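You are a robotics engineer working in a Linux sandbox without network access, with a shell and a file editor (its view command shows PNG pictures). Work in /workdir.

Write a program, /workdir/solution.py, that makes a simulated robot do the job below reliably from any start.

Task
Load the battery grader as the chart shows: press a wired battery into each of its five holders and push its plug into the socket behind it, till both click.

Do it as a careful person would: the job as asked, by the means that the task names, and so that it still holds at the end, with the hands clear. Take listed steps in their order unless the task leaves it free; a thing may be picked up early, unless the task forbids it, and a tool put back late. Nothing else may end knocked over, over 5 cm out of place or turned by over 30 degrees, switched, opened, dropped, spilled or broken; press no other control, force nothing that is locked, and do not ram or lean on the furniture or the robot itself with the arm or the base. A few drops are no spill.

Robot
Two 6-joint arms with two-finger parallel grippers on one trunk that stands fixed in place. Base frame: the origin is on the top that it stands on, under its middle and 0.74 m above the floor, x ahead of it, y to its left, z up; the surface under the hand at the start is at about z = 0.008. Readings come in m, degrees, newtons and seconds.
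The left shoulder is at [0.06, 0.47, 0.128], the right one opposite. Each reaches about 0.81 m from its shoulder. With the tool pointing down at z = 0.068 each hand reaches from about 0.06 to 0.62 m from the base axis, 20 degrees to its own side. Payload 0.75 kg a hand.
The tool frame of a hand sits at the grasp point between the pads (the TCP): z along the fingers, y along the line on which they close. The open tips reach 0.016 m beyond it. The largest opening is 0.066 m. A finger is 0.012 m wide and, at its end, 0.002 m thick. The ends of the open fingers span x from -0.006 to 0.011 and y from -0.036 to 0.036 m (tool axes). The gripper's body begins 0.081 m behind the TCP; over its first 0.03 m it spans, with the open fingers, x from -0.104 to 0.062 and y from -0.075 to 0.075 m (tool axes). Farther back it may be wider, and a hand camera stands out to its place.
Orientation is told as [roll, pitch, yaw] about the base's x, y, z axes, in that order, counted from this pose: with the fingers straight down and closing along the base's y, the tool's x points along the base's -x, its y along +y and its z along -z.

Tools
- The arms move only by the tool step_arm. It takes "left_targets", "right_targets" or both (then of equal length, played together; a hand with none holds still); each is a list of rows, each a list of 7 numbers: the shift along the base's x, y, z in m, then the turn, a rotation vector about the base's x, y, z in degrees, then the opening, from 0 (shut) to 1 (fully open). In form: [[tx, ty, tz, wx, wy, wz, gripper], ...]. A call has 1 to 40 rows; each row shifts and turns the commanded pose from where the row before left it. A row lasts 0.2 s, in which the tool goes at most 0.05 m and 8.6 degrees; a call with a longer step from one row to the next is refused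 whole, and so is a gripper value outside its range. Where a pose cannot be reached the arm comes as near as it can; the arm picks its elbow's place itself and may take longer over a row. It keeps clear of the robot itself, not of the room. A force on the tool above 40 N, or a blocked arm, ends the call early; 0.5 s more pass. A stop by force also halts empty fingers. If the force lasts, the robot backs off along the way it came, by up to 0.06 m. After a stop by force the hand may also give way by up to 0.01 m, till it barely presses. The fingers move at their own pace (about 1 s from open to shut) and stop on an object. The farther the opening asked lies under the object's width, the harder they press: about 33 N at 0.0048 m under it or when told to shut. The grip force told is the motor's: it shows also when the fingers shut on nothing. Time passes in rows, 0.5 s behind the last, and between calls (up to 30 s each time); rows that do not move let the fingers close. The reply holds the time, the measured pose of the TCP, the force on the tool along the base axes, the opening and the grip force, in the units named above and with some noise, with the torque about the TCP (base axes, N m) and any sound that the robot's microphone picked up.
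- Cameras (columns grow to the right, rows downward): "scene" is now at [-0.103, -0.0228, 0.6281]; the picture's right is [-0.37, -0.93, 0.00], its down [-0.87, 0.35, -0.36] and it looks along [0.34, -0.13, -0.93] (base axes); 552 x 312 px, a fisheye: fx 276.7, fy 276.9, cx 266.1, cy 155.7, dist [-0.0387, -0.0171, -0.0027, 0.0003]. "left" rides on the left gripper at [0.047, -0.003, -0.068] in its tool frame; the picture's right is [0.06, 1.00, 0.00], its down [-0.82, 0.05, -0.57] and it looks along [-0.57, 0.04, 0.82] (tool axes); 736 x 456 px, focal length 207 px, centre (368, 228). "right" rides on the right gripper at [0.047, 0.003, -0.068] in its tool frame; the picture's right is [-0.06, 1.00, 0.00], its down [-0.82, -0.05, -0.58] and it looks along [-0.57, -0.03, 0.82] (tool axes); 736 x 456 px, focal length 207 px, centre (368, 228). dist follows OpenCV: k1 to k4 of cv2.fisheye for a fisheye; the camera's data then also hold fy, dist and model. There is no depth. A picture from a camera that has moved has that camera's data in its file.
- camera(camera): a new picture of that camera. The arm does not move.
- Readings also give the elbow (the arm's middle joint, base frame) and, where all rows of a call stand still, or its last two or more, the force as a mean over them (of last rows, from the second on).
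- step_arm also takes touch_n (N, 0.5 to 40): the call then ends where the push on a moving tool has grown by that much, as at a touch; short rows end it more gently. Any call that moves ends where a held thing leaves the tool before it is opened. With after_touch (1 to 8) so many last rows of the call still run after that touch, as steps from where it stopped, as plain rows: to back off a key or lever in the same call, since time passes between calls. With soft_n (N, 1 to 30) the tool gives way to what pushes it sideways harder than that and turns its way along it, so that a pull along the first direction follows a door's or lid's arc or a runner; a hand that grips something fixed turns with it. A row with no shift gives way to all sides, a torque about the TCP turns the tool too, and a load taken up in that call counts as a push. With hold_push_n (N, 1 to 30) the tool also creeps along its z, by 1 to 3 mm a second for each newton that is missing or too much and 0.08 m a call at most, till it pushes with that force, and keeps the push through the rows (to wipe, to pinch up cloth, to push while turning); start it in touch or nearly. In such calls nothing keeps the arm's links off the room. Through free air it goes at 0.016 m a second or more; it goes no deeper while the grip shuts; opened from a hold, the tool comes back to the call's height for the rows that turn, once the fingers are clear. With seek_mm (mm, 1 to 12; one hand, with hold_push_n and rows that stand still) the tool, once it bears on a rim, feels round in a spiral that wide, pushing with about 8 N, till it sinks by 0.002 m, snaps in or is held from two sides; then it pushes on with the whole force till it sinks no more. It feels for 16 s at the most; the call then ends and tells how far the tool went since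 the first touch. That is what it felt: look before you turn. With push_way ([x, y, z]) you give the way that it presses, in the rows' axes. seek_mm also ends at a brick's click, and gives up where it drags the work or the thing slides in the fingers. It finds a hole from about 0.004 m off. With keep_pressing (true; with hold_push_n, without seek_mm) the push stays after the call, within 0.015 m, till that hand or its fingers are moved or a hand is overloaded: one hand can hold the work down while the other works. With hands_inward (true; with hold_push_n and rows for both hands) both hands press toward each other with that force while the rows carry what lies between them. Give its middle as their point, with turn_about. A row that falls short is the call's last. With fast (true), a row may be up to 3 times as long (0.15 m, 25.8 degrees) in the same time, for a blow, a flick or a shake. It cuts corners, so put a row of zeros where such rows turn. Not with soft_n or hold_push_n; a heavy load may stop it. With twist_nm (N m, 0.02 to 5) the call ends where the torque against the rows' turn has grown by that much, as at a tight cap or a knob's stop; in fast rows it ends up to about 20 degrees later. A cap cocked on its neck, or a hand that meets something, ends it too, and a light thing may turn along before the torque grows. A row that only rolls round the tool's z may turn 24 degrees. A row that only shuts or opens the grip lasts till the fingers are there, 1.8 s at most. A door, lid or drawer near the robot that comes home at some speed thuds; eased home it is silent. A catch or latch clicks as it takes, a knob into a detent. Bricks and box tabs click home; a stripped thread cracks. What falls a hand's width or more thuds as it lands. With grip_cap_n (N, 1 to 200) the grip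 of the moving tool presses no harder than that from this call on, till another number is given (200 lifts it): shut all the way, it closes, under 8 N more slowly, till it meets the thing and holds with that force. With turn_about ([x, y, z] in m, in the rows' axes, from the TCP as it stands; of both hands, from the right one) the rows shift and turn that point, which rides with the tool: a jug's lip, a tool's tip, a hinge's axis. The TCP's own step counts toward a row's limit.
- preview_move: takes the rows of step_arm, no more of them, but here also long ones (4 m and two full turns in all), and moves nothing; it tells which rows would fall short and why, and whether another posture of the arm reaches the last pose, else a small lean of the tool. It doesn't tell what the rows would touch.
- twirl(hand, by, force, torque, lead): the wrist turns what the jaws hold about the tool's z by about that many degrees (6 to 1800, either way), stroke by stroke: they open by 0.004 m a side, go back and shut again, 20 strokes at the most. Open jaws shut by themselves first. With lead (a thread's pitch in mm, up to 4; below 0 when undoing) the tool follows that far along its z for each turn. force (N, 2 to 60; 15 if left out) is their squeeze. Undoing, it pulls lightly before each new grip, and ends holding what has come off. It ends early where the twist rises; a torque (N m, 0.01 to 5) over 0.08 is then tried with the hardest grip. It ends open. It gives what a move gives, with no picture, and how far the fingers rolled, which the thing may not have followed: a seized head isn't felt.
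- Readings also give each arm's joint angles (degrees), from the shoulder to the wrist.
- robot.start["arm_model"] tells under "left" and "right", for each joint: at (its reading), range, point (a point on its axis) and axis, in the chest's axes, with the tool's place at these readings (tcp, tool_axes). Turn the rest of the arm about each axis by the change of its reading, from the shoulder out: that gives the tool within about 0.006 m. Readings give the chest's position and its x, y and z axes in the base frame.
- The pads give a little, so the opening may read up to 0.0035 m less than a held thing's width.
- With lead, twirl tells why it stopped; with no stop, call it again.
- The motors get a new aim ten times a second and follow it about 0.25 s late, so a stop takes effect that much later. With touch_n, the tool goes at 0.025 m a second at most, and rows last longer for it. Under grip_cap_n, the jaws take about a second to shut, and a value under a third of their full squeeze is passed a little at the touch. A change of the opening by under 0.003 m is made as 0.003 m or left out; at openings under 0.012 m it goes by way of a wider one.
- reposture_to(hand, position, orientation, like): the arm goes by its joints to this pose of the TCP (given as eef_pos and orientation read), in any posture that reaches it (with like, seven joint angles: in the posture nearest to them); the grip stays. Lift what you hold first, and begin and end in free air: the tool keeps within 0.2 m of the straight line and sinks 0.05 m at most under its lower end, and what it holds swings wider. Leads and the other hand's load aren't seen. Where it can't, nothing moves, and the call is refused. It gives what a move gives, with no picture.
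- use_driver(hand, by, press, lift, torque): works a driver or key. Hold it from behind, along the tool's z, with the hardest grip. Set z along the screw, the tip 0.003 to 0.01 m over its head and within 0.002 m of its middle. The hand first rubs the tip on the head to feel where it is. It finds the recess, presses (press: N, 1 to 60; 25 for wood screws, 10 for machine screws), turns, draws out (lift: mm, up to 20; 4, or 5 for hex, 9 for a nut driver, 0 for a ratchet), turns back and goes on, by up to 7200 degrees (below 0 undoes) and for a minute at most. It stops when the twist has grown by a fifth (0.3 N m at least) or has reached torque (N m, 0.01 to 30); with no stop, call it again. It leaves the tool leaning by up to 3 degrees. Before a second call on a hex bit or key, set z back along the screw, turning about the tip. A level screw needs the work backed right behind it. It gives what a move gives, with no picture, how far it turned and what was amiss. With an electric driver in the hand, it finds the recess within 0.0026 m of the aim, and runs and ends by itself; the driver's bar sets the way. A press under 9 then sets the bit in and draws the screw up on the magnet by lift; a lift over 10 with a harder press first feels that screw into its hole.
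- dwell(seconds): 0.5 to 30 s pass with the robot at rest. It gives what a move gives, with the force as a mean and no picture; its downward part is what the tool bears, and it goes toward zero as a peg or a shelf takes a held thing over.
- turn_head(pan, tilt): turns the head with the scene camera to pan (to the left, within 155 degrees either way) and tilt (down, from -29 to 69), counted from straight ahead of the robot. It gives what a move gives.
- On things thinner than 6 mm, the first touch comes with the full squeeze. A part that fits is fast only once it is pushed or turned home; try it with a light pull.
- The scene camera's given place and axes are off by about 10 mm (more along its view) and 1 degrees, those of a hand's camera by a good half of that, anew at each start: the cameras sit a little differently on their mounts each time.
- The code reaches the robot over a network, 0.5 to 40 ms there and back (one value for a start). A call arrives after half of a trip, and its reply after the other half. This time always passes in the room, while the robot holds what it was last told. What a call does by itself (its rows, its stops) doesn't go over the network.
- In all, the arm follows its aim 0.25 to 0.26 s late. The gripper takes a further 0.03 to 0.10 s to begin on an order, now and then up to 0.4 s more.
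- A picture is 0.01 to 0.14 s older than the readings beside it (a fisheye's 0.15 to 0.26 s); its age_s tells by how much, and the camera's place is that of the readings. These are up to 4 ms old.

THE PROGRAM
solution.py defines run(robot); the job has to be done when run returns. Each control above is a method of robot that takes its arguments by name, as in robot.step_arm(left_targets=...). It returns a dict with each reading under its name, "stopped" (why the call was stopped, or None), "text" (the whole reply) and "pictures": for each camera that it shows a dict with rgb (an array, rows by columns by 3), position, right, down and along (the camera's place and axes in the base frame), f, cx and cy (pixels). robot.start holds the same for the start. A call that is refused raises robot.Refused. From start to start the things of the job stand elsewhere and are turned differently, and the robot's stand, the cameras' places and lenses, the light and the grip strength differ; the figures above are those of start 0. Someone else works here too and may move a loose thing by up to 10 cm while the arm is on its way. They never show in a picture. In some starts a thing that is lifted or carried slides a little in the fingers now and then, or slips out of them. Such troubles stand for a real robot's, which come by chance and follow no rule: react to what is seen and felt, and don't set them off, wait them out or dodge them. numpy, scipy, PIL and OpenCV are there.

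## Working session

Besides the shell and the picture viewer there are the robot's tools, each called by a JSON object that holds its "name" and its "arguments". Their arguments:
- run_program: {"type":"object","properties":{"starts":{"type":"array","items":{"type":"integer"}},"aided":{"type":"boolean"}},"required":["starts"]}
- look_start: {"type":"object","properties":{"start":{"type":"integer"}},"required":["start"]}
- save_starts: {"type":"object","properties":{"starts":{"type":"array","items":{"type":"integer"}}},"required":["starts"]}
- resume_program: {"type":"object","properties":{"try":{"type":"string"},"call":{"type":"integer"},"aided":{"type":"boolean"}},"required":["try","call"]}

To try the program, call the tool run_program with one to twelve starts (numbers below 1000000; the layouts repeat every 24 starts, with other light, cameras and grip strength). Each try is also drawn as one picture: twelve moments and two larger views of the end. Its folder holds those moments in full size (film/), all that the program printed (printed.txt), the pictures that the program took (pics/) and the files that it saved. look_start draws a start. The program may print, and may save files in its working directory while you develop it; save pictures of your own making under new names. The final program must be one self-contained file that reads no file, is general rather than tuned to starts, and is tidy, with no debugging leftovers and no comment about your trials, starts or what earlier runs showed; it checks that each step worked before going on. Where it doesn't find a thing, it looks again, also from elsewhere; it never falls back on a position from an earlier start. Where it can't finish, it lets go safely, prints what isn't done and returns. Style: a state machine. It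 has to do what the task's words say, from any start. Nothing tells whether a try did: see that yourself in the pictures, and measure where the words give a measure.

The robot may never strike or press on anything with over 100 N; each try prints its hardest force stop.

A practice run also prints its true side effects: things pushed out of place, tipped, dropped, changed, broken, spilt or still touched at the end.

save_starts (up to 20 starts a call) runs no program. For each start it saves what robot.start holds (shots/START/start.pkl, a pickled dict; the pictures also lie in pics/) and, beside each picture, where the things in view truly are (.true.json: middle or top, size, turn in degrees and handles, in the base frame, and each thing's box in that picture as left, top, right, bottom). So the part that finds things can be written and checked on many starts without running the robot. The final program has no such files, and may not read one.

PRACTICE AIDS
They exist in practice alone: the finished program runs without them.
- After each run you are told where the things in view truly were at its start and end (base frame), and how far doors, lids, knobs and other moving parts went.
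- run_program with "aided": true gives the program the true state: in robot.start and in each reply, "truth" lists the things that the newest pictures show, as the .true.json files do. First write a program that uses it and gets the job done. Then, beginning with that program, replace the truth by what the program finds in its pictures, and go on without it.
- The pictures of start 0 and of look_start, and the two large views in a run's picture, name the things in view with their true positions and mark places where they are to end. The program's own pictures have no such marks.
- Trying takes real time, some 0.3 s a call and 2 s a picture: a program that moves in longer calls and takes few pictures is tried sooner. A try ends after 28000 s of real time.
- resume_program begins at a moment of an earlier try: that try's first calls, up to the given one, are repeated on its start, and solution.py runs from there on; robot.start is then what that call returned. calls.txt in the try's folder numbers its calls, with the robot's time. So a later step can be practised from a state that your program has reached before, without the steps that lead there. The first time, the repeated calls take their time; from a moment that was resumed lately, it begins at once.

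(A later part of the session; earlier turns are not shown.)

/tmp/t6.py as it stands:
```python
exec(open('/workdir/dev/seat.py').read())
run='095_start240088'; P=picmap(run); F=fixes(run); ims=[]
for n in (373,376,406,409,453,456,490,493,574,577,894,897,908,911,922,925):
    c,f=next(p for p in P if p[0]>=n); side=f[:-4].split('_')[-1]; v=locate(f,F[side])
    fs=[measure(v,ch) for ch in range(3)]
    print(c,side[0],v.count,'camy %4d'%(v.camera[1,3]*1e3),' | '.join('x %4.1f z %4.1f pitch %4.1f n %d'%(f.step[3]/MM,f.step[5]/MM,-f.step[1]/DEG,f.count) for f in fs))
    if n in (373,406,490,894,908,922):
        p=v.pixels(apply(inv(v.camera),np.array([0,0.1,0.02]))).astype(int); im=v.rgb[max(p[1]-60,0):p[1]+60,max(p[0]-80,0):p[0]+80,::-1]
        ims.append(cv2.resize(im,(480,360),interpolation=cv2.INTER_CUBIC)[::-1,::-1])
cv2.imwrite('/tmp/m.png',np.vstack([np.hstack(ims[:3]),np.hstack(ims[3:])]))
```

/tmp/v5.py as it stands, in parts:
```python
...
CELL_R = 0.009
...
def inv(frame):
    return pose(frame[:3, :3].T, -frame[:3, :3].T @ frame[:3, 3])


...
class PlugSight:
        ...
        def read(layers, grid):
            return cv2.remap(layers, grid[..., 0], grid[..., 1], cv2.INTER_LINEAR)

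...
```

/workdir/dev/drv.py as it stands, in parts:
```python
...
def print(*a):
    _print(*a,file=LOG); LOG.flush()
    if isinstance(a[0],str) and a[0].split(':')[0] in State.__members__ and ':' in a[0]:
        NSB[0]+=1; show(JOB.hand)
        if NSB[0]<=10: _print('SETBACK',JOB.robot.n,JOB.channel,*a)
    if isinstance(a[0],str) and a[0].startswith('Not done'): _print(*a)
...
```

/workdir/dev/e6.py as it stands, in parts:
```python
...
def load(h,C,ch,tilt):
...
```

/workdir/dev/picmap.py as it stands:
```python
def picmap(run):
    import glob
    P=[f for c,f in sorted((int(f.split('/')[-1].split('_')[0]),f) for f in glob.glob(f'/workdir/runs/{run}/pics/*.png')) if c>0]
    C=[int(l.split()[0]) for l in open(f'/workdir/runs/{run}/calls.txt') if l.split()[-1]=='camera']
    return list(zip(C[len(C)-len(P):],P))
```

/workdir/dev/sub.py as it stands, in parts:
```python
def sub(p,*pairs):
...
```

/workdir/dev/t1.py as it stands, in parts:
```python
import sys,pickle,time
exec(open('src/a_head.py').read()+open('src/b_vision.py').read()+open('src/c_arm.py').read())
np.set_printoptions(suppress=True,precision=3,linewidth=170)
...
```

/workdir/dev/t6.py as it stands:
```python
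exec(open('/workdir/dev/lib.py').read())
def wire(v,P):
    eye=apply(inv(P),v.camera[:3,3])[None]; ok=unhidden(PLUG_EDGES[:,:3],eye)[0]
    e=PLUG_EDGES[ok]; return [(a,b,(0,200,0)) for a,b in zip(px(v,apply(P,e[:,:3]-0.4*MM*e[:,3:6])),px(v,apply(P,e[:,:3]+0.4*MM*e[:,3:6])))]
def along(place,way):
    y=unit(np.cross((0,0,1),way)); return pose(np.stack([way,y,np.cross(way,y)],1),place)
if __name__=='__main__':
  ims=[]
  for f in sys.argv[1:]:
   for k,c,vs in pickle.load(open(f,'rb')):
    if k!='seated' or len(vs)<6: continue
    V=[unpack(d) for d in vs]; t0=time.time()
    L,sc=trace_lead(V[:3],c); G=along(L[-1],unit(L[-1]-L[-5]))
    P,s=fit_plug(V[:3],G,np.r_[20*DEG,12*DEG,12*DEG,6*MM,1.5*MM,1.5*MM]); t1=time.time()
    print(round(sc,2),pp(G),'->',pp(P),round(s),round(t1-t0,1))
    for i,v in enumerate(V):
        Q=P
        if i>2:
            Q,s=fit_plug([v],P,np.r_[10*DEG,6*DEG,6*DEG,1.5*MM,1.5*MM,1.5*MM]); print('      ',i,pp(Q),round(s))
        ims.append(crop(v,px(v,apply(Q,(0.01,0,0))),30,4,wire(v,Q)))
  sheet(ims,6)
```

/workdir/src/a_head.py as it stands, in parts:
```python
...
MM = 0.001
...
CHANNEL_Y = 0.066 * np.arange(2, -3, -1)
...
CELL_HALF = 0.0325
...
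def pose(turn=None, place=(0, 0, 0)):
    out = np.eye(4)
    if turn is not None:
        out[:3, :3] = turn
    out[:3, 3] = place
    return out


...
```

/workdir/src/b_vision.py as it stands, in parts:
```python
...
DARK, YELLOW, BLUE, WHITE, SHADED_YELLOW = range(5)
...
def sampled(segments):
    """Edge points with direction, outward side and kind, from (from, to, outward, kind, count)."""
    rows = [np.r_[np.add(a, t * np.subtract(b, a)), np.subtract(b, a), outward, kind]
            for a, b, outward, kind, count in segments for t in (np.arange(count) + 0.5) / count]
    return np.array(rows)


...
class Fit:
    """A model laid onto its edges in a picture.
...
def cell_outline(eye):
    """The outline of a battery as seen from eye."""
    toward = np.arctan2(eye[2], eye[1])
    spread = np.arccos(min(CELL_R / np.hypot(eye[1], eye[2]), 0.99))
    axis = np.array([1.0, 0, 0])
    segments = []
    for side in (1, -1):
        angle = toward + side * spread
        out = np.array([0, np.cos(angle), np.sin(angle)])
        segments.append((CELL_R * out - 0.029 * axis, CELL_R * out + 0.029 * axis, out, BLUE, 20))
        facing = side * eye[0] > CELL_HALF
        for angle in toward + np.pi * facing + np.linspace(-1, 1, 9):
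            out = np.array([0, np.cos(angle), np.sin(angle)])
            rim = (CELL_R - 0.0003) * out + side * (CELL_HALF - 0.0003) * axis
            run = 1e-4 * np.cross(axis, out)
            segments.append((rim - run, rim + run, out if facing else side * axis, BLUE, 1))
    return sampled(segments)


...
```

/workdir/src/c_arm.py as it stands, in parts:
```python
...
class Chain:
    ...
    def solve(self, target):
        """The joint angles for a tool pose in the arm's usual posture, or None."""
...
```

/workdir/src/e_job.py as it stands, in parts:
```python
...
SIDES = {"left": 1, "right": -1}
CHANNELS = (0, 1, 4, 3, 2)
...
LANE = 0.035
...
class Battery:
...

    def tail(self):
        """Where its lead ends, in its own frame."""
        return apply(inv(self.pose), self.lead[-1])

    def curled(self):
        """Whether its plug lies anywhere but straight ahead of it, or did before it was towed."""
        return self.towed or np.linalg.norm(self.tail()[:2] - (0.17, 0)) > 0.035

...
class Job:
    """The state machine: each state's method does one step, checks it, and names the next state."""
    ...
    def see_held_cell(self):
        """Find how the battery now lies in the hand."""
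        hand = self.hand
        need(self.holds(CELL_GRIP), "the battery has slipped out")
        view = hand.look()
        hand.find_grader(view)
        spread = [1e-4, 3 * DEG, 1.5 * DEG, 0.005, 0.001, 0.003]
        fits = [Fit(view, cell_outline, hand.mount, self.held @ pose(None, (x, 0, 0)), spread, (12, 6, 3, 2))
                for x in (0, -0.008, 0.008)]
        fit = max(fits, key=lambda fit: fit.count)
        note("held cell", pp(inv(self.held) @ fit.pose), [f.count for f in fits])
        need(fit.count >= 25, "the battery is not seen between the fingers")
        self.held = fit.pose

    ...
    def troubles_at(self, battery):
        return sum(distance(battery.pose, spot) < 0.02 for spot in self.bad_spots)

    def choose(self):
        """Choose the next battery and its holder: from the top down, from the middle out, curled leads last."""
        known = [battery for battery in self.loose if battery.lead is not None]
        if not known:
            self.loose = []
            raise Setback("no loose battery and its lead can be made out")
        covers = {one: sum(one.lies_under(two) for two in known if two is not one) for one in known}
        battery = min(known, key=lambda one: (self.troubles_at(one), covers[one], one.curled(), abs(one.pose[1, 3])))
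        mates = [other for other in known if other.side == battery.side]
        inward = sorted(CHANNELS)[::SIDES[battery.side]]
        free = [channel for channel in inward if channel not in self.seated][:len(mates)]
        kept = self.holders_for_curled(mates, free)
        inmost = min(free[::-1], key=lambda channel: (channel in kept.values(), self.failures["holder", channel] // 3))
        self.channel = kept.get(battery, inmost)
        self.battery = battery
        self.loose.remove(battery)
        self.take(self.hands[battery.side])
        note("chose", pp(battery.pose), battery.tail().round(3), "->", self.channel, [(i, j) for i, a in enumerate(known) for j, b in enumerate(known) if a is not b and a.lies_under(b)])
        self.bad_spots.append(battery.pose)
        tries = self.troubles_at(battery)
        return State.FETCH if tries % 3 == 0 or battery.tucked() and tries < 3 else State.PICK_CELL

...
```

View /tmp/m.png

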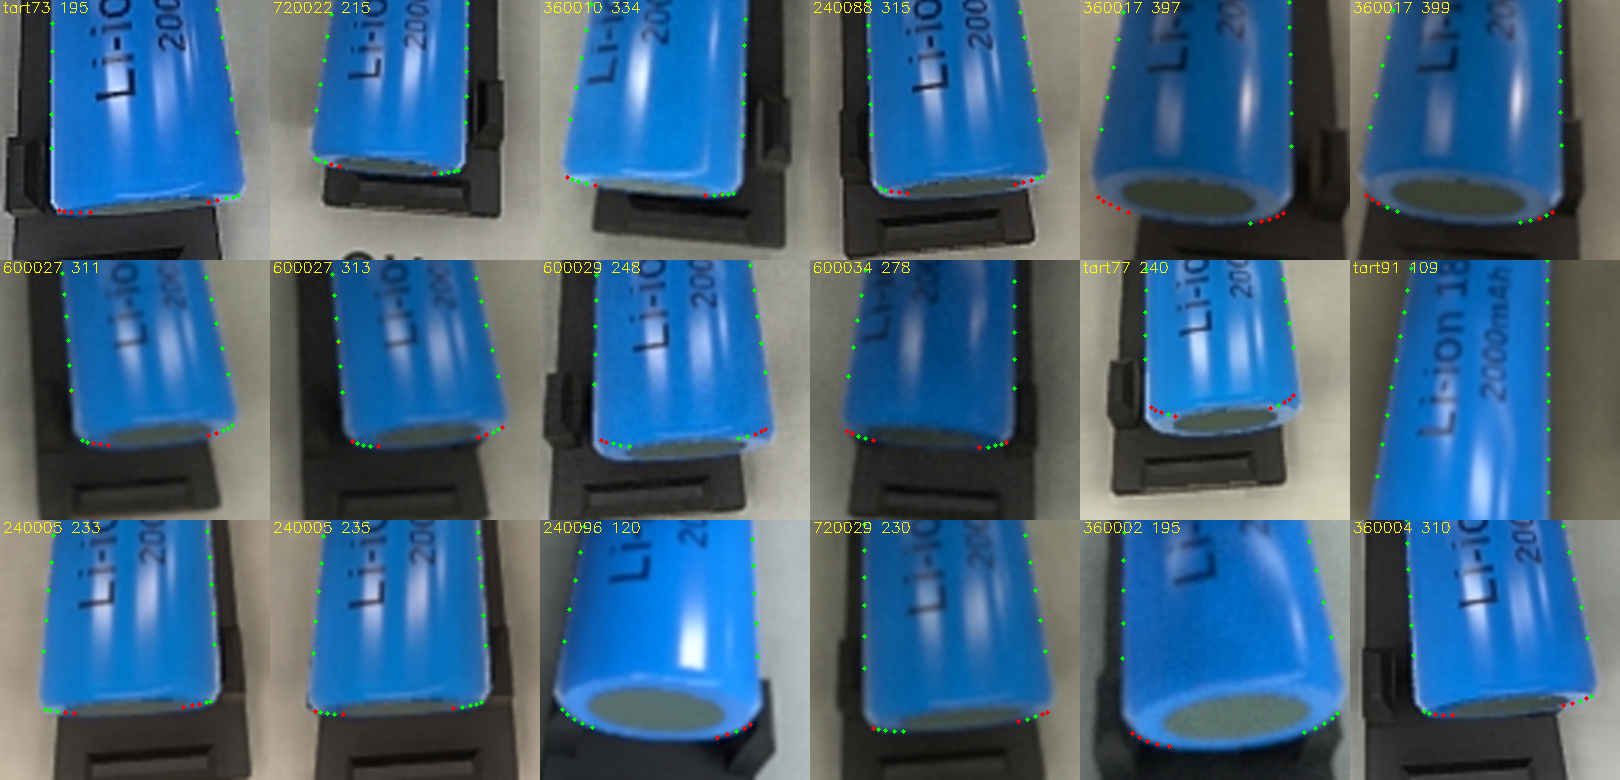

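```bash
cd /workdir && ls dev; ls -la /tmp/*.pkl; cat dev/off.py; grep -l "SIDELONG\|rises" dev/*.py /tmp/*.py
```

```text
base.py
cal.py
cal_cache.py
chk21.pkl
drv.py
dshow.py
dv.py
e1.py
e10.py
e11.py
e12.py
e2.py
e3.py
e4.py
e5.py
e6.py
e7.py
e8.py
e9.py
emb.py
endres.py
ends.py
exp_belongs.py
exp_calib.py
final.py
fit0.py
fit1.py
fit2.py
fit3.py
geo.py
hc.py
hc_cache.py
lg.sh
lib.py
midres.py
mk.sh
mkheld.py
mkplug.py
mont.py
mv.py
odd.py
off.py
p1.py
p2.py
pc.py
picmap.py
pv.py
res.py
sc.sh
screen.pkl
screen.py
seat.py
seq.py
sim_settle.py
sub.py
t1.py
t10.py
t11.py
t12.py
t13.py
t2.py
t3.py
t4.py
t5.py
t6.py
t7.py
t8.py
t9.py
v1.py
v2.py
v3.py
v4.py
v5.py
v6.py
x_common.py
x_dev.py
-rw-r--r-- 1 agent agent  2228680 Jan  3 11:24 /tmp/R.pkl
-rw-r--r-- 1 agent agent   107670 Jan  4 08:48 /tmp/calc0.pkl
-rw-r--r-- 1 agent agent   104957 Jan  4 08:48 /tmp/calc1.pkl
-rw-r--r-- 1 agent agent 26860670 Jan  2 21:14 /tmp/fit0.pkl
-rw-r--r-- 1 agent agent    81455 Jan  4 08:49 /tmp/hc0.pkl
-rw-r--r-- 1 agent agent    80367 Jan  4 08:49 /tmp/hc1.pkl
-rw-r--r-- 1 agent agent  4419095 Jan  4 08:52 /tmp/hcf0.pkl
-rw-r--r-- 1 agent agent  4321390 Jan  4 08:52 /tmp/hcf1.pkl
-rw-r--r-- 1 agent agent  1750547 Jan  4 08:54 /tmp/hcg0.pkl
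-rw-r--r-- 1 agent agent  1712292 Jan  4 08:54 /tmp/hcg1.pkl
-rw-r--r-- 1 agent agent     1418 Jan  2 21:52 /tmp/poses.pkl
-rw-r--r-- 1 agent agent    68032 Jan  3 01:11 /tmp/traces.pkl
# offline: load(run,call) gives a thawed job without a robot
import glob,os
os.chdir('/tmp')
exec(''.join(open(f).read() for f in sorted(glob.glob('/workdir/src/[a-e]_*.py'))+['/workdir/dev/x_dev.py','/workdir/dev/drv.py']))
print=_print
def load(run,call):
    Hand.__init__=lambda s,*a:None
    return thawed(None,pickle.load(open(f'/workdir/runs/{run}/states.pkl','rb'))[call])[0]
def why(h,ts):
    out=[]
    for t in ts:
        j=h.joints_for(t); out.append('S%.2f'%h.stretch(t) if h.stretch(t)>=0.965 else 'none' if j is None else 'j5=%d'%(j[4]/DEG) if j[4]<15*DEG else 'ok')
    return out
import json; exec(open('/workdir/dev/picmap.py').read())
exec('def crop'+open('/workdir/dev/lib.py').read().split('def crop')[1]); exec('def wire'+open('/workdir/dev/t6.py').read().split('def wire')[1].split('def along')[0])
def views_at(run,n0,n1):
    S=pickle.load(open(f'/workdir/runs/{run}/states.pkl','rb')); Hand.__init__=lambda s,*a:None
    job=thawed(None,S[min(k for k in S if k>n0)])[0]; out=[]
    for c,f in picmap(run):
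        if n0<c<=n1 and 'scene' not in f:
            h=job.hands[f[:-4].split('_')[-1]]; v=picview(f)
            m0=inv(h.chain.tool)@picview(f'/workdir/runs/{run}/pics/000_{h.side}.png').told
            j=h.chain.solve(v.told@inv(m0)); cam=h.stand@h.chain.forward(j+h.zeros)[0]@h.trim@h.mount
            fit=Fit(v,grader_outline,cam,np.eye(4),np.r_[[1*DEG]*3,[3*MM]*3],(10,6,3,2),cam[:3,3])
            v.camera=inv(fit.pose)@cam if fit.count>=25 else cam; v.cover=finger_cover(v,h.mount,0.0655); v.n=c; v.count=fit.count; out.append(v)
    return out
def polyline(v,L,col=(0,255,0)):
    p=px(v,L); return [(a,(a+b)/2,col) for a,b in zip(p,p[1:])]
/tmp/v5.py
```

```bash
cd /workdir && grep -n "CHANNEL_Y =\|HOLDER_HALF\s*=\|def distance" -A2 src/a_head.py && cat > /tmp/ed.py <<'EOF'
exec(open("dev/sub.py").read())
sub('src/b_vision.py',
('''    """The outline of a battery as seen from eye."""
''','''    """The outline of a battery as seen from eye. Of an end face only the flanks count, clear of the terminal."""
'''),
('''    axis = np.array([1.0, 0, 0])
    segments = []
    for side in (1, -1):
        angle = toward + side * spread''','''    axis, flanks = np.array([1.0, 0, 0]), np.pi + np.outer((1, -1), np.linspace(0.75, 1.35, 5)).ravel()
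    segments = []
    for side in (1, -1):
        angle = toward + side * spread'''),
('''toward + np.pi * facing + np.linspace(-1, 1, 9):''','''toward + (flanks if facing else np.linspace(-1, 1, 9)):'''))
sub('src/e_job.py',
('''                for x in (0, -0.008, 0.008)]
        fit = max(fits, key=lambda fit: fit.count)
''','''                for x in (0, -0.004, 0.004, -0.008, 0.008)]
        fit = max(fits, key=lambda fit: fit.count + 3 * np.count_nonzero(fit.matched[:, 0] < MM - CELL_HALF))
'''),
('''        """Find how the battery now lies in the hand."""''','''        """Find how the battery now lies in the hand. Its near end counts most, as it alone shows a slide."""'''),
('''    def tail(self):
''','''    def holder(self):
        """The holder on or beside which it lies, or None."""
        gaps = np.abs(self.spot[1, 3] - CHANNEL_Y)
        return np.argmin(gaps) if abs(self.spot[0, 3]) < 0.06 and gaps.min() < LANE else None

    def tail(self):
'''),
('''        """Choose the next battery and its holder: from the top down, from the middle out, curled leads last."""
''','''        """Choose the next battery and its holder: from the top down, from the middle out, curled leads last.

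        A battery that lies loose on a holder comes first, and no other is brought there.
        """
'''),
('''        battery = min(known, key=lambda one: (self.troubles_at(one), covers[one], one.curled(), abs(one.pose[1, 3])))
        mates = [other for other in known if other.side == battery.side]
        inward = sorted(CHANNELS)[::SIDES[battery.side]]
''','''        battery = min(known, key=lambda one: (self.troubles_at(one), one.holder() is None, covers[one], one.curled(),
                                              abs(one.pose[1, 3])))
        self.loose.remove(battery)
        blocked = [other.holder() for other in self.loose]
        mates = [other for other in known if other is battery or other.side == battery.side and other.holder() is None]
        inward = sorted(sorted(CHANNELS)[::SIDES[battery.side]], key=blocked.count)
'''),
('''        self.battery = battery
        self.loose.remove(battery)
''','''        self.battery = battery
'''))
EOF
python3 /tmp/ed.py; cat dev/x_dev.py dev/drv.py; cat dev/mk.sh
```

```text
23:CHANNEL_Y = 0.066 * np.arange(2, -3, -1)
24-GRADER_X, GRADER_HALF_Y = (-0.057, 0.205), 0.179
25-PLATE_Z = 0.008
26:HOLDER_HALF = (0.0378, 0.0138)
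27-HOLDER_Z = 0.011
28-PANEL_X = 0.1247
--
149:def distance(a, b):
150-    """How far apart two poses are, seen from above."""
151-    return np.linalg.norm(a[:2, 3] - b[:2, 3])
import pickle,traceback,base64,zlib,time
np.set_printoptions(suppress=True,precision=4,linewidth=170)
class Logged:
    """dev: counts every call"""
    def __init__(s,robot,n=0): s.r=robot; s.start=robot.start; s.Refused=robot.Refused; s.n=n; s.last=robot.start; s.truth={}
    def __getattr__(s,name):
        f=getattr(s.r,name)
        def call(**k):
            out=f(**k); s.n+=1; s.last=out
            if name=='preview_move' and 'every row' not in out['text']: print('   preview',out['text'][:150])
            if name=='step_arm' and (out['stopped'] or 'out of reach' in out['text'] or 'heard' in out['text']):
                print('   [%d]'%s.n,[l[:160] for l in out['text'].split('\n') if l.startswith(('heard','stopped')) or 'out of reach' in l])
            return out
        return call
def show(h,tag=''):
    T=h.tool(); print('  ',tag,h.side,'tip',(h.tip()/MM).round(1),'rot',(rotvec(T[:3,:3]@np.diag([-1.,1,-1]))/DEG).round(1),'F',h.force().round(1),'w',h.value('width'),'g',h.value('grasp_force'),'n',h.robot.n)
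def pp(P): return '%s %s'%((P[:3,3]/MM).round(1),Rotation.from_matrix(P[:3,:3]).as_euler('ZYX',degrees=True).round(1))
def truth(h,name):
    return [dict(t,w=apply(h.stand,t['centre'])) for t in h.robot.last.get('truth',[]) if name in t['name']]
def packed(v,h): return dict(camera=v.camera,jpg=cv2.imencode('.jpg',v.rgb.astype(np.uint8),[1,98,cv2.IMWRITE_JPEG_SAMPLING_FACTOR,cv2.IMWRITE_JPEG_SAMPLING_FACTOR_444])[1].tobytes(),focal=v.focal,centre=v.centre,tool=h.tool(),width=h.value('width'),mount=h.mount,side=h.side,stand=h.stand,n=h.robot.n,truth=h.robot.last.get('truth'))
def near_truth(h,name,p):
    T=[t for t in truth(h,name) if np.linalg.norm(t['w']-p)<0.03]
    return min(T,key=lambda t:np.linalg.norm(t['w']-p)) if T else None
def trail(h,target,point,way,force):
    p=apply(h.tool(),point); out='%d:(%.1f %.1f %.1f|%.0f)'%(force@way,*((p-apply(target,point))/MM),-h.force()@way)
    t=near_truth(h,'wired battery',p) if way[2] else None
    return out+('[%.1f %.1f %.1f]'%tuple((t['w']-apply(target,point))/MM) if t else '')
import copy
NSB=[0]; DATA=[]; JOB=None; SAVED={}; TRAIL=[]; STOP=None
LOG=open('log.txt','w'); _print=print
def print(*a):
    _print(*a,file=LOG); LOG.flush()
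    if isinstance(a[0],str) and a[0].split(':')[0] in State.__members__ and ':' in a[0]:
        NSB[0]+=1; show(JOB.hand)
        if NSB[0]<=10: _print('SETBACK',JOB.robot.n,JOB.channel,*a)
    if isinstance(a[0],str) and a[0].startswith('Not done'): _print(*a)
def note(*a): print('   ',*a)
KEEP=('held','pinched','home','pregrasp','plug')
def keep(tag,P,views):
    if tag in KEEP: DATA.append((tag,P,[packed(v,JOB.hand) for v in views]))
def frozen(job,state):
    d={k:v for k,v in job.__dict__.items() if k not in('robot','hands','hand','loose','seated','battery','views')}
    N=lambda b:dict(b.__dict__); d['bats']=([N(b) for b in job.loose],{k:N(b) for k,b in job.seated.items()},job.battery and N(job.battery))
    hs={}
    for s,h in job.hands.items():
        e={k:v for k,v in h.__dict__.items() if k not in('robot','chain','slack','last_fit')}
        e['reply']={k:v for k,v in h.reply.items() if k not in('pictures','truth')}
        hs[s]=(e,copy.deepcopy(h.chain.__dict__),copy.deepcopy(h.slack.__dict__))
    return pickle.dumps((state.name,d,hs,job.hand.side))
def thawed(robot,blob):
    name,d,hs,side=pickle.loads(blob); job=Job(robot); lo,se,ba=d.pop('bats'); job.__dict__.update(d); job.hands={}
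    def B(e): b=Battery(e['spot'],e['side']); b.__dict__.update(e); return b
    job.loose=[B(e) for e in lo]; job.seated={k:B(e) for k,e in se.items()}; job.battery=ba and B(ba)
    for s,(e,c,k) in hs.items():
        h=Hand.__new__(Hand); h.__dict__.update(e); h.robot=robot; h.chain=Chain.__new__(Chain); h.chain.__dict__.update(c); h.slack=Slack(); h.slack.__dict__.update(k); job.hands[s]=h
    job.hand=job.hands[side]; return job,State[name]
def run(robot):
    global JOB
    if 'RESUME' in globals():
        Hand.__init__=lambda s,*a:None
        JOB,state=thawed(Logged(robot,RESUME[0]),zlib.decompress(base64.b64decode(RESUME[1])))
    else: JOB,state=Job(Logged(robot)),State.FIND_GRADER
    job=JOB
    try:
        while state:
            print(state.name,job.robot.n,job.hand.side,job.channel); SAVED[job.robot.n]=frozen(job,state)
            if STOP and STOP(job,state): break
            state=job.step(state)
    finally: pickle.dump(DATA,open('data.pkl','wb')); pickle.dump(SAVED,open('states.pkl','wb')); _print('seated',sorted(job.seated),'plugged',job.plugged,'MB',__import__('resource').getrusage(0).ru_maxrss//1024)
_relax=Hand.relax
def relax(s):
    if TRAIL: note(' '.join(TRAIL)); TRAIL.clear()
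    _relax(s)
Hand.relax=relax
#!/bin/sh
cd /workdir; cat src/[a-e]_*.py "$@" > solution.py; python3 -m py_compile solution.py
```

```bash
cd /workdir && cat > /tmp/e1.py <<'EOF'
def old_outline(eye):
    toward = np.arctan2(eye[2], eye[1])
    spread = np.arccos(min(CELL_R / np.hypot(eye[1], eye[2]), 0.99))
    axis = np.array([1.0, 0, 0])
    segments = []
    for side in (1, -1):
        angle = toward + side * spread
        out = np.array([0, np.cos(angle), np.sin(angle)])
        segments.append((CELL_R * out - 0.029 * axis, CELL_R * out + 0.029 * axis, out, BLUE, 20))
        facing = side * eye[0] > CELL_HALF
        for angle in toward + np.pi * facing + np.linspace(-1, 1, 9):
            out = np.array([0, np.cos(angle), np.sin(angle)])
            rim = (CELL_R - 0.0003) * out + side * (CELL_HALF - 0.0003) * axis
            run = 1e-4 * np.cross(axis, out)
            segments.append((rim - run, rim + run, out if facing else side * axis, BLUE, 1))
    return sampled(segments)
KEEP=()
_fi=Fit.__init__
def fi(s,view,outline,*a):
    _fi(s,view,outline,*a)
    if outline is cell_outline:
        o=Fit(view,old_outline,*a)
        DATA.append((a[2][1],a[2][2],s.count,o.count,s.pose,o.pose,s.information,o.information,s.step,o.step))
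Fit.__init__=fi
PRESSES=[0]
_pc=Job.press_cell; _shc=Job.see_held_cell
def pc(s):
    PRESSES[0]+=1; n=[0]
    def shc(j):
        _shc(j); n[0]+=1
        if n[0]==2 and PRESSES[0] in (1,2,5): j.held=j.held@pose(None,(0.006 if PRESSES[0]<3 else -0.004,0,0))
    Job.see_held_cell=shc
    try: return _pc(s)
    finally: Job.see_held_cell=_shc
Job.press_cell=pc
EOF
sh dev/mk.sh dev/x_dev.py dev/drv.py /tmp/e1.py
```

```text
(no output)
```

{"name": "run_program", "arguments": {"starts": [600035,600025,600043,600037]}}

```text
start 600035: the program ran to its end; ended at 1267 s after 1153 calls; force stops 1, the hardest at 41 N; side effects: none; picture: runs/120_start600035/film.png
truly, at the start (base frame, m): red battery lead middle [0.215, 0.314, 0.003]; wired battery middle [0.116, 0.302, 0.009], turned -87.0 degrees; white lead plug middle [0.295, 0.312, 0.004], turned -87.0 degrees; red battery lead middle [0.219, 0.252, 0.003]; wired battery middle [0.119, 0.265, 0.009], turned -92.0 degrees; white lead plug middle [0.299, 0.259, 0.004], turned -92.0 degrees; red battery lead middle [0.227, 0.168, 0.003]; wired battery middle [0.13, 0.144, 0.009], turned -81.0 degrees; white lead plug middle [0.307, 0.173, 0.004], turned -81.0 degrees; red battery lead middle [0.42, -0.376, 0.003]; wired battery middle [0.344, -0.31, 0.009], turned -125.0 degrees; red battery lead middle [0.261, -0.435, 0.003]; wired battery middle [0.174, -0.383, 0.009], turned -126.0 degrees; white lead plug middle [0.32, -0.488, 0.004], turned -126.0 degrees; loading chart middle [0.616, -0.156, 0.133], turned -92.0 degrees
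truly, at the end (base frame, m): red battery lead middle [0.351, 0.069, 0.023]; wired battery middle [0.28, 0.052, 0.022], turned -90.0 degrees; white lead plug middle [0.4, 0.052, 0.034], turned -90.0 degrees; red battery lead middle [0.354, -0.028, 0.022]; wired battery middle [0.279, -0.014, 0.021], turned -90.0 degrees; white lead plug middle [0.4, -0.014, 0.034], turned -90.0 degrees; red battery lead middle [0.351, -0.063, 0.022]; wired battery middle [0.28, -0.08, 0.021], turned -90.0 degrees; white lead plug middle [0.4, -0.08, 0.034], turned -90.0 degrees; red battery lead middle [0.351, -0.164, 0.023]; wired battery middle [0.279, -0.146, 0.021], turned -90.0 degrees; white lead plug middle [0.4, -0.146, 0.034], turned -90.0 degrees; red battery lead middle [0.352, -0.197, 0.02]; wired battery middle [0.279, -0.212, 0.021], turned -90.0 degrees; white lead plug middle [0.4, -0.212, 0.034], turned -90.0 degrees
SETBACK 143 2 PRESS_CELL: the battery did not click into its holder
SETBACK 218 2 PRESS_CELL: the battery did not click into its holder
SETBACK 518 4 PICK_PLUG: the plug is no longer where it was
SETBACK 764 1 PICK_PLUG: the plug is no longer where it was
seated [0, 1, 2, 3, 4] plugged {0, 1, 2, 3, 4} MB 281

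start 600025: the program ran to its end; ended at 1031 s after 963 calls; force stops 1, the hardest at 44 N; side effects: none; picture: runs/120_start600025/film.png
truly, at the start (base frame, m): red battery lead middle [0.389, 0.429, 0.003]; wired battery middle [0.289, 0.429, 0.009], turned -94.0 degrees; white lead plug middle [0.468, 0.416, 0.004], turned -94.0 degrees; red battery lead middle [0.316, 0.286, 0.003]; wired battery middle [0.22, 0.314, 0.009], turned -101.0 degrees; white lead plug middle [0.396, 0.279, 0.004], turned -101.0 degrees; red battery lead middle [0.411, 0.225, 0.003]; wired battery middle [0.312, 0.21, 0.009], turned -86.0 degrees; white lead plug middle [0.491, 0.223, 0.004], turned -86.0 degrees; red battery lead middle [0.284, -0.231, 0.008]; wired battery middle [0.274, -0.221, 0.009], turned 53.0 degrees; white lead plug middle [0.359, -0.251, 0.004], turned -95.0 degrees; red battery lead middle [0.306, -0.394, 0.003]; wired battery middle [0.22, -0.444, 0.009], turned -65.0 degrees; white lead plug middle [0.382, -0.368, 0.004], turned -65.0 degrees; loading chart middle [0.656, -0.015, 0.133], turned -89.0 degrees
truly, at the end (base frame, m): red battery lead middle [0.401, 0.118, 0.021]; wired battery middle [0.329, 0.102, 0.021], turned -90.0 degrees; white lead plug middle [0.45, 0.102, 0.034], turned -90.0 degrees; red battery lead middle [0.405, 0.021, 0.021]; wired battery middle [0.331, 0.036, 0.021], turned -90.0 degrees; white lead plug middle [0.45, 0.036, 0.034], turned -90.0 degrees; red battery lead middle [0.402, -0.013, 0.022]; wired battery middle [0.331, -0.03, 0.021], turned -90.0 degrees; white lead plug middle [0.45, -0.03, 0.034], turned -90.0 degrees; red battery lead middle [0.397, -0.146, 0.02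]; wired battery middle [0.33, -0.162, 0.022], turned -90.0 degrees; white lead plug middle [0.45, -0.162, 0.034], turned -90.0 degrees; red battery lead middle [0.405, -0.082, 0.021]; wired battery middle [0.329, -0.096, 0.021], turned -90.0 degrees; white lead plug middle [0.45, -0.096, 0.034], turned -90.0 degrees
SETBACK 147 2 PRESS_CELL: the battery did not click into its holder
SETBACK 218 2 PRESS_CELL: the battery did not click into its holder
SETBACK 361 0 PRESS_CELL: the battery did not click into its holder
seated [0, 1, 2, 3, 4] plugged {0, 1, 2, 3, 4} MB 237

start 600043: the program ran to its end; ended at 1025 s after 961 calls; force stops 1, the hardest at 40 N; side effects: none; picture: runs/120_start600043/film.png
truly, at the start (base frame, m): red battery lead middle [0.414, 0.379, 0.003]; wired battery middle [0.322, 0.339, 0.009], turned -71.0 degrees; white lead plug middle [0.491, 0.399, 0.004], turned -71.0 degrees; red battery lead middle [0.315, 0.269, 0.003]; wired battery middle [0.215, 0.274, 0.009], turned -87.0 degrees; white lead plug middle [0.394, 0.283, 0.004], turned -87.0 degrees; red battery lead middle [0.336, 0.162, 0.003]; wired battery middle [0.242, 0.129, 0.009], turned -75.0 degrees; white lead plug middle [0.415, 0.174, 0.004], turned -75.0 degrees; red battery lead middle [0.188, -0.323, 0.003]; wired battery middle [0.092, -0.295, 0.009], turned -101.0 degrees; white lead plug middle [0.268, -0.329, 0.004], turned -101.0 degrees; red battery lead middle [0.359, -0.356, 0.003]; wired battery middle [0.276, -0.411, 0.009], turned -61.0 degrees; white lead plug middle [0.433, -0.325, 0.004], turned -61.0 degrees; loading chart middle [0.61, -0.07, 0.133], turned -90.0 degrees
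truly, at the end (base frame, m): red battery lead middle [0.352, 0.068, 0.022]; wired battery middle [0.28, 0.052, 0.021], turned -90.0 degrees; white lead plug middle [0.4, 0.052, 0.034], turned -90.0 degrees; red battery lead middle [0.354, -0.029, 0.021]; wired battery middle [0.279, -0.014, 0.021], turned -90.0 degrees; white lead plug middle [0.4, -0.014, 0.034], turned -90.0 degrees; red battery lead middle [0.351, -0.063, 0.022]; wired battery middle [0.28, -0.08, 0.021], turned -90.0 degrees; white lead plug middle [0.4, -0.08, 0.034], turned -90.0 degrees; red battery lead middle [0.351, -0.164, 0.021]; wired battery middle [0.28, -0.146, 0.021], turned -90.0 degrees; white lead plug middle [0.4, -0.146, 0.034], turned -90.0 degrees; red battery lead middle [0.355, -0.197, 0.021]; wired battery middle [0.279, -0.212, 0.021], turned -90.0 degrees; white lead plug middle [0.4, -0.212, 0.034], turned -90.0 degrees
SETBACK 149 2 PRESS_CELL: the battery did not click into its holder
SETBACK 214 2 PRESS_CELL: the battery did not click into its holder
SETBACK 353 1 PRESS_CELL: the battery did not click into its holder
seated [0, 1, 2, 3, 4] plugged {0, 1, 2, 3, 4} MB 277

start 600037: the program ran to its end; ended at 1682 s after 1475 calls; force stops 0; side effects: none; picture: runs/120_start600037/film.png
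truly, at the start (base frame, m): red battery lead middle [0.325, 0.328, 0.003]; wired battery middle [0.227, 0.312, 0.009], turned -85.0 degrees; white lead plug middle [0.405, 0.328, 0.004], turned -85.0 degrees; red battery lead middle [0.262, 0.194, 0.004]; wired battery middle [0.258, 0.171, 0.009], turned 101.0 degrees; white lead plug middle [0.3, 0.233, 0.005], turned -83.0 degrees; red battery lead middle [0.246, 0.161, 0.021]; wired battery middle [0.185, 0.209, 0.009], turned -148.0 degrees; white lead plug middle [0.308, 0.154, 0.005], turned -113.0 degrees; red battery lead middle [0.251, -0.311, 0.003]; wired battery middle [0.153, -0.287, 0.009], turned -99.0 degrees; white lead plug middle [0.331, -0.314, 0.004], turned -99.0 degrees; red battery lead middle [0.302, -0.426, 0.003]; wired battery middle [0.213, -0.472, 0.009], turned -67.0 degrees; white lead plug middle [0.379, -0.403, 0.004], turned -67.0 degrees; loading chart middle [0.604, -0.106, 0.133], turned -90.0 degrees
truly, at the end (base frame, m): red battery lead middle [0.355, -0.064, 0.02]; wired battery middle [0.28, -0.08, 0.021], turned -90.0 degrees; white lead plug middle [0.4, -0.08, 0.034], turned -90.0 degrees; red battery lead middle [0.346, -0.033, 0.031]; wired battery middle [0.281, -0.014, 0.021], turned 90.0 degrees; white lead plug middle [0.4, -0.014, 0.034], turned -90.0 degrees; red battery lead middle [0.347, 0.06, 0.042]; wired battery middle [0.281, 0.052, 0.022], turned -90.0 degrees; white lead plug middle [0.4, 0.052, 0.034], turned -90.0 degrees; red battery lead middle [0.351, -0.164, 0.022]; wired battery middle [0.28, -0.146, 0.021], turned -90.0 degrees; white lead plug middle [0.4, -0.146, 0.034], turned -90.0 degrees; red battery lead middle [0.354, -0.197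, 0.021]; wired battery middle [0.279, -0.212, 0.021], turned -90.0 degrees; white lead plug middle [0.4, -0.212, 0.034], turned -90.0 degrees
SETBACK 151 3 PRESS_CELL: the battery did not click into its holder
SETBACK 214 3 PRESS_CELL: the battery did not click into its holder
SETBACK 416 0 PRESS_CELL: the battery did not click into its holder
SETBACK 1079 0 ROLL_CELL: the fingers do not get around it
seated [0, 1, 2, 3, 4] plugged {0, 1, 2, 3, 4} MB 296
```

```bash
cd /workdir && for r in runs/12[01]_*; do echo $r; grep -n -i "stopped.*force\|chose" $r/log.txt | cut -c1-220; done; cat > /tmp/t_o.py <<'EOF'
import pickle,glob,numpy as np
np.set_printoptions(suppress=True,precision=2,linewidth=170)
D=[d for f in glob.glob('/workdir/runs/12[01]_*/data.pkl') for d in pickle.load(open(f,'rb'))]
C=[d for d in D if abs(d[1][1]-np.radians(10))<1e-6]
print(len(D),len(C))
R=[]
for a,b in zip(C[::2],C[1::2]):
    r=[]
    for k in (0,1):
        s=np.linalg.solve(a[6+k]+b[6+k],a[6+k]@a[8+k]+b[6+k]@b[8+k]); r.append([s[3]*1e3,s[5]*1e3+s[1]*32.5,s[5]*1e3-s[1]*32.5,max(a[2+k],b[2+k])])
    R.append(r)
R=np.array(R)
for k,n in ((0,'new'),(1,'old')): print(n,np.percentile(R[:,k],[0,10,50,90,100],axis=0).T)
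print('diff',np.percentile(R[:,0]-R[:,1],[0,10,50,90,100],axis=0).T)
S=[d for d in D if abs(d[1][2]-np.radians(10))<1e-6 and max(d[2],d[3])>=35]
print(len(S),np.percentile([np.r_[(np.linalg.inv(d[5])@d[4])[:3,3]*1e3,d[2]-d[3]] for d in S],[0,2,10,50,90,98,100],axis=0).T)
EOF
python3 /tmp/t_o.py
```

```text
runs/120_start600025
18:    chose [-17.2 239.5   6.8] [3.8 0.9 0. ] [ 0.172  0.    -0.007] -> 2 []
36:    chose [-0.4 -0.2 25.8] [-0.   0.1 -0. ] [0.17  0.01  0.032] -> 2 []
54:    chose [-107.9  342.7    5.5] [-11.7   0.8   0. ] [ 0.167  0.002 -0.001] -> 1 []
68:    chose [-110.3 -413.5    7.2] [25.4 -1.1 -0. ] [ 0.171 -0.002 -0.011] -> 3 []
86:    chose [-39.3 457.1   6.9] [-4.3  0.6  0. ] [ 0.17  -0.    -0.003] -> 0 []
94:   [358] ['stopped in row 2 (left hand): the force on the tool passed its limit at 44 N (the readings are from after the stop); the commanded pose is now the measured one']
105:    chose [  0.5 132.   28.5] [-0.6  1.7 -0. ] [0.16  0.002 0.045] -> 0 []
119:    chose [ -55.4 -192.     6.4] [142.4  -0.5  -0. ] [-0.074 -0.023 -0.003] -> 4 []
128:    chose [  -2.8 -260.8    7.1] [-23.    1.1   0. ] [ 0.155  0.058 -0.001] -> 4 []
142:    chose [ 0.9 -0.3 26.7] [0.1 0.2 0. ] [0.169 0.003 0.033] -> 2 []
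runs/120_start600035
18:    chose [-148.6  224.     8. ] [9.  1.3 0. ] [ 0.169  0.001 -0.005] -> 2 []
26:   [140] ['stopped in row 2 (left hand): the force on the tool passed its limit at 41 N (the readings are from after the stop); the commanded pose is now the measured one']
38:    chose [-1.5 -0.1 27. ] [-0.   0.2 -0. ] [0.16  0.012 0.044] -> 2 []
56:    chose [  65.1 -231.1    5.8] [-35.5   1.8   0. ] [ 0.17   0.001 -0.002] -> 3 []
70:    chose [-104.6 -303.9    6.1] [-35.9   0.4   0. ] [ 0.17  -0.    -0.007] -> 4 []
104:    chose [-160.   344.4    7.2] [-2.6  1.8  0.1] [ 0.17   0.003 -0.003] -> 1 []
118:    chose [-157.8  378.5    5.7] [ 2.4  1.6 -0. ] [0.162 0.003 0.002] -> 0 []
132:    chose [ 118.1 -343.2    6.4] [-8.   0.6 -0. ] [ 0.167  0.025 -0.003] -> 4 []
146:    chose [-0.7 -0.  27.6] [-0.6  2.7 -0. ] [0.156 0.011 0.051] -> 2 []
runs/120_start600037
19:    chose [-126.2 -207.4    7.7] [-9.   2.1 -0.1] [ 0.171  0.002 -0.003] -> 3 [(1, 4)]
37:    chose [  0.4 -66.2  27.1] [-0.1  0.4 -0. ] [ 0.161 -0.004  0.042] -> 3 [(1, 3)]
55:    chose [ -66.4 -392.6    7.7] [23.2 -1.   0. ] [ 0.171 -0.002 -0.014] -> 4 [(1, 3)]
75:    chose [-53.7 393.3  10. ] [ 5.1  0.7 -0. ] [ 0.172 -0.001 -0.01 ] -> 2 [(1, 2)]
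90:    chose [-21.5 250.8   8.2] [-169.2   -0.1    0. ] [ 0.032  0.007 -0.003] -> 1 [(0, 1)]
102:    chose [107.3 351.1   9.1] [-12.8   1.8  -0. ] [ 0.157  0.041 -0.001] -> 0 []
120:    chose [  0.4 131.9  27.1] [-0.3  0.8 -0. ] [0.096 0.054 0.008] -> 0 []
134:    chose [  0.1 -66.2  27. ] [-0.2  0.4 -0. ] [ 0.166 -0.008  0.037] -> 3 []
148:    chose [-21.8 250.8   9.5] [-163.6   -1.5    0. ] [-0.046 -0.054 -0.01 ] -> 1 []
157:    chose [  7.9 239.4   8.9] [30. -2. -0.] [ 0.136 -0.066 -0.009] -> 1 []
runs/120_start600043
18:    chose [-38.2 208.3   8.5] [15.  -0.9  0. ] [ 0.172 -0.001 -0.014] -> 2 []
26:   [146] ['stopped in row 2 (left hand): the force on the tool passed its limit at 40 N (the readings are from after the stop); the commanded pose is now the measured one']
38:    chose [ 0.8 -0.4 25. ] [-0.2  0.7 -0. ] [0.165 0.001 0.036] -> 2 []
56:    chose [-187.1 -215.9    6. ] [-11.2   1.3   0. ] [ 0.17   0.002 -0.003] -> 3 []
70:    chose [  -4.3 -331.9    7.6] [29.5 -1.6  0. ] [ 0.171 -0.002 -0.013] -> 4 []
84:    chose [-65.3 353.2   7.8] [ 3.1 -0.9  0. ] [ 0.17   0.    -0.011] -> 1 []
102:    chose [ 0.1 65.5 26.1] [-0.5  0.7 -0. ] [0.17  0.004 0.034] -> 1 []
116:    chose [ 41.9 418.5   8.4] [19.8 -1.2 -0. ] [ 0.172 -0.002 -0.015] -> 0 []
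130:    chose [ 1.2 -0.4 26. ] [-0.3  0.8 -0. ] [0.163 0.01  0.044] -> 2 []Traceback (most recent call last):
  File "/tmp/t_o.py", line 4, in <module>
    C=[d for d in D if abs(d[1][1]-np.radians(10))<1e-6]
                           ~~~~^^^
TypeError: 'float' object is not subscriptable
```

```bash
cd /workdir && sed -i 's/d\[1\]\[1\]/d[0]/; s/d\[1\]\[2\]/d[1]/' /tmp/t_o.py && python3 /tmp/t_o.py; sed -n 60,135p runs/120_start600035/log.txt | cut -c1-200
```

```text
601 112
new [[-1.53 -1.37 -0.    1.19  1.55]
 [ 0.61  1.02  1.24  1.49  1.82]
 [-0.57 -0.39  0.35  0.72  1.77]
 [47.   49.   52.   56.   57.  ]]
old [[-1.4  -1.27  0.    0.91  1.4 ]
 [ 0.45  0.91  1.2   1.46  1.76]
 [-0.41 -0.28  0.43  0.84  1.72]
 [42.   45.5  48.   53.   57.  ]]
diff [[-0.75 -0.24  0.02  0.29  0.44]
 [-0.18 -0.03  0.05  0.13  0.17]
 [-0.29 -0.19 -0.1  -0.03  0.13]
 [-1.    1.5   3.5   5.    6.  ]]
111 [[-7.3  -6.03 -4.78 -1.51  0.    0.02  0.24]
 [-0.09 -0.06 -0.04  0.02  0.23  0.34  0.41]
 [-0.41 -0.13  0.    0.78  1.3   1.66  2.68]
 [-3.   -2.8   0.    3.    8.    8.    9.  ]]
    laying False True
PRESS_CELL 258 right 3
    held cell [-0.4  0.  -2.4] [-0.4 -0.1  0. ] [57, 57, 57, 57, 57]
    held cell [-0.1  0.   0.1] [0.1 0.1 0. ] [57, 57, 57, 56, 56]
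   [272] ['heard: snap']
    0:(-0.7 -0.3 11.1|0) 0:(-0.5 0.1 10.0|1) 3:(-1.0 0.1 8.0|3) 7:(-1.5 0.2 6.3|10) 11:(-2.0 0.1 1.3|10) 22:(-2.2 0.2 -1.1|24)
PLAN 276 right 3
SURVEY 276 right 3
INSPECT 280 right 3
CHOOSE 280 right 3
    chose [-104.6 -303.9    6.1] [-35.9   0.4   0. ] [ 0.17  -0.    -0.007] -> 4 []
PICK_CELL 280 right 4
    laying False True
   preview right hand would fall short: row 7, 8, 9 (row 7: the arm would meet the robot's body; short by 0.018 m and 1.0 degrees; another posture of the arm rea
    laying False True
   preview right hand would fall short: row 9, 10, 11 (row 9: the arm would meet the robot's body; short by 0.021 m and 1.0 degrees; another posture of the arm r
    laying False True
   preview right hand would fall short: row 7, 8, 9 (row 7: the arm would meet the robot's body; short by 0.016 m and 0.0 degrees; another posture of the arm rea
    laying False True
   preview right hand would fall short: row 7, 8, 9 (row 7: the arm would meet the robot's body; short by 0.014 m and 0.0 degrees; another posture of the arm rea
    laying False True
   preview right hand would fall short: row 9, 10, 11 (row 9: the arm would meet the robot's body; short by 0.03 m and 1.0 degrees; another posture of the arm re
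    laying False True
   preview right hand would fall short: row 11, 12, 13 (row 11: the arm would meet the robot's body; short by 0.041 m and 3.0 degrees; another posture of the arm
    laying False True
   preview right hand would fall short: row 8, 9, 10 (row 8: the arm would meet the robot's body; short by 0.026 m and 0.0 degrees; another posture of the arm re
    laying False True
   preview right hand would fall short: row 8, 9, 10 (row 8: the arm would meet the robot's body; short by 0.018 m and 0.0 degrees; another posture of the arm re
    laying False True
   preview right hand would fall short: row 8, 9, 10 (row 8: the arm would meet the robot's body; short by 0.008 m and 0.0 degrees; another posture of the arm re
    laying False True
   preview right hand would fall short: row 10, 11, 12 (row 10: the arm would meet the robot's body; short by 0.01 m and 0.0 degrees; another posture of the arm 
    laying False True
   preview right hand would fall short: row 8, 9, 10 (row 8: the arm would meet the robot's body; short by 0.006 m and 0.0 degrees; another posture of the arm re
    laying False True
   preview right hand would fall short: row 8, 9, 10 (row 8: the arm would meet the robot's body; short by 0.005 m and 0.0 degrees; another posture of the arm re
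FETCH 292 right 4
    pinch 0.128 [  21.5 -393.9    2. ] [-42.7   6.8   0. ] [-43.  -7.   0.] [-0.  4.  0.]
    clings [0. 0.]
SURVEY 307 right 4
INSPECT 311 right 4
    cell [ 118.1 -343.2    6.4] [-8.   0.6 -0. ] [ 0.63 -0.81]
    lead 5 0.47 0 [ 0.167  0.025 -0.003]
CHOOSE 326 right 4
    chose [-160.   344.4    7.2] [-2.6  1.8  0.1] [ 0.17   0.003 -0.003] -> 1 []
PICK_CELL 328 left 1
    laying False True
CARRY_CELL 340 left 1
    laying False True
PRESS_CELL 343 left 1
    held cell [ 0.1 -0.  -0.3] [-0.3 -0.6  0. ] [54, 54, 54, 54, 54]
    held cell [ 0. -0. -0.] [0.1 0.  0. ] [55, 56, 55, 55, 55]
   [369] ['heard: snap']
    0:(-0.2 -0.6 10.8|0) 0:(-0.1 -0.4 9.8|2) 3:(-0.3 0.1 7.3|3) 7:(-0.4 0.1 6.0|8) 11:(-1.4 0.1 1.3|12) 22:(-1.2 0.2 0.6|27)
PLAN 373 left 1
SURVEY 373 left 1
INSPECT 377 left 1
CHOOSE 377 left 1
    chose [-157.8  378.5    5.7] [ 2.4  1.6 -0. ] [0.162 0.003 0.002] -> 0 []
PICK_CELL 377 left 0
    laying False True
CARRY_CELL 388 left 0
    laying False True
PRESS_CELL 391 left 0
    held cell [-0.7 -0.1  0.5] [ 0.2 -1.  -0. ] [54, 54, 54, 54, 43]
    held cell [ 0.   0.  -0.1] [-0.  -0.1  0. ] [53, 53, 53, 53, 54]
   [410] ['heard: snap']
    0:(-0.6 -0.6 12.0|0) 0:(-0.8 0.5 10.8|1) 3:(-0.5 1.2 6.7|2) 7:(-0.4 0.9 6.2|12) 11:(-0.4 0.7 5.8|14) 15:(-1.3 -0.1 2.7|18) 20:(-1.3 -0.3 0.6|25) 16:(-1.3 -0.3 0.3|19) 21:(-1.3 -0.3 0.3|22) 16:(-4.
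PLAN 414 left 0
SURVEY 414 left 0
INSPECT 418 left 0
CHOOSE 418 left 0
    chose [ 118.1 -343.2    6.4] [-8.   0.6 -0. ] [ 0.167  0.025 -0.003] -> 4 []
PICK_CELL 418 right 4
    laying False True
CARRY_CELL 429 right 4
```

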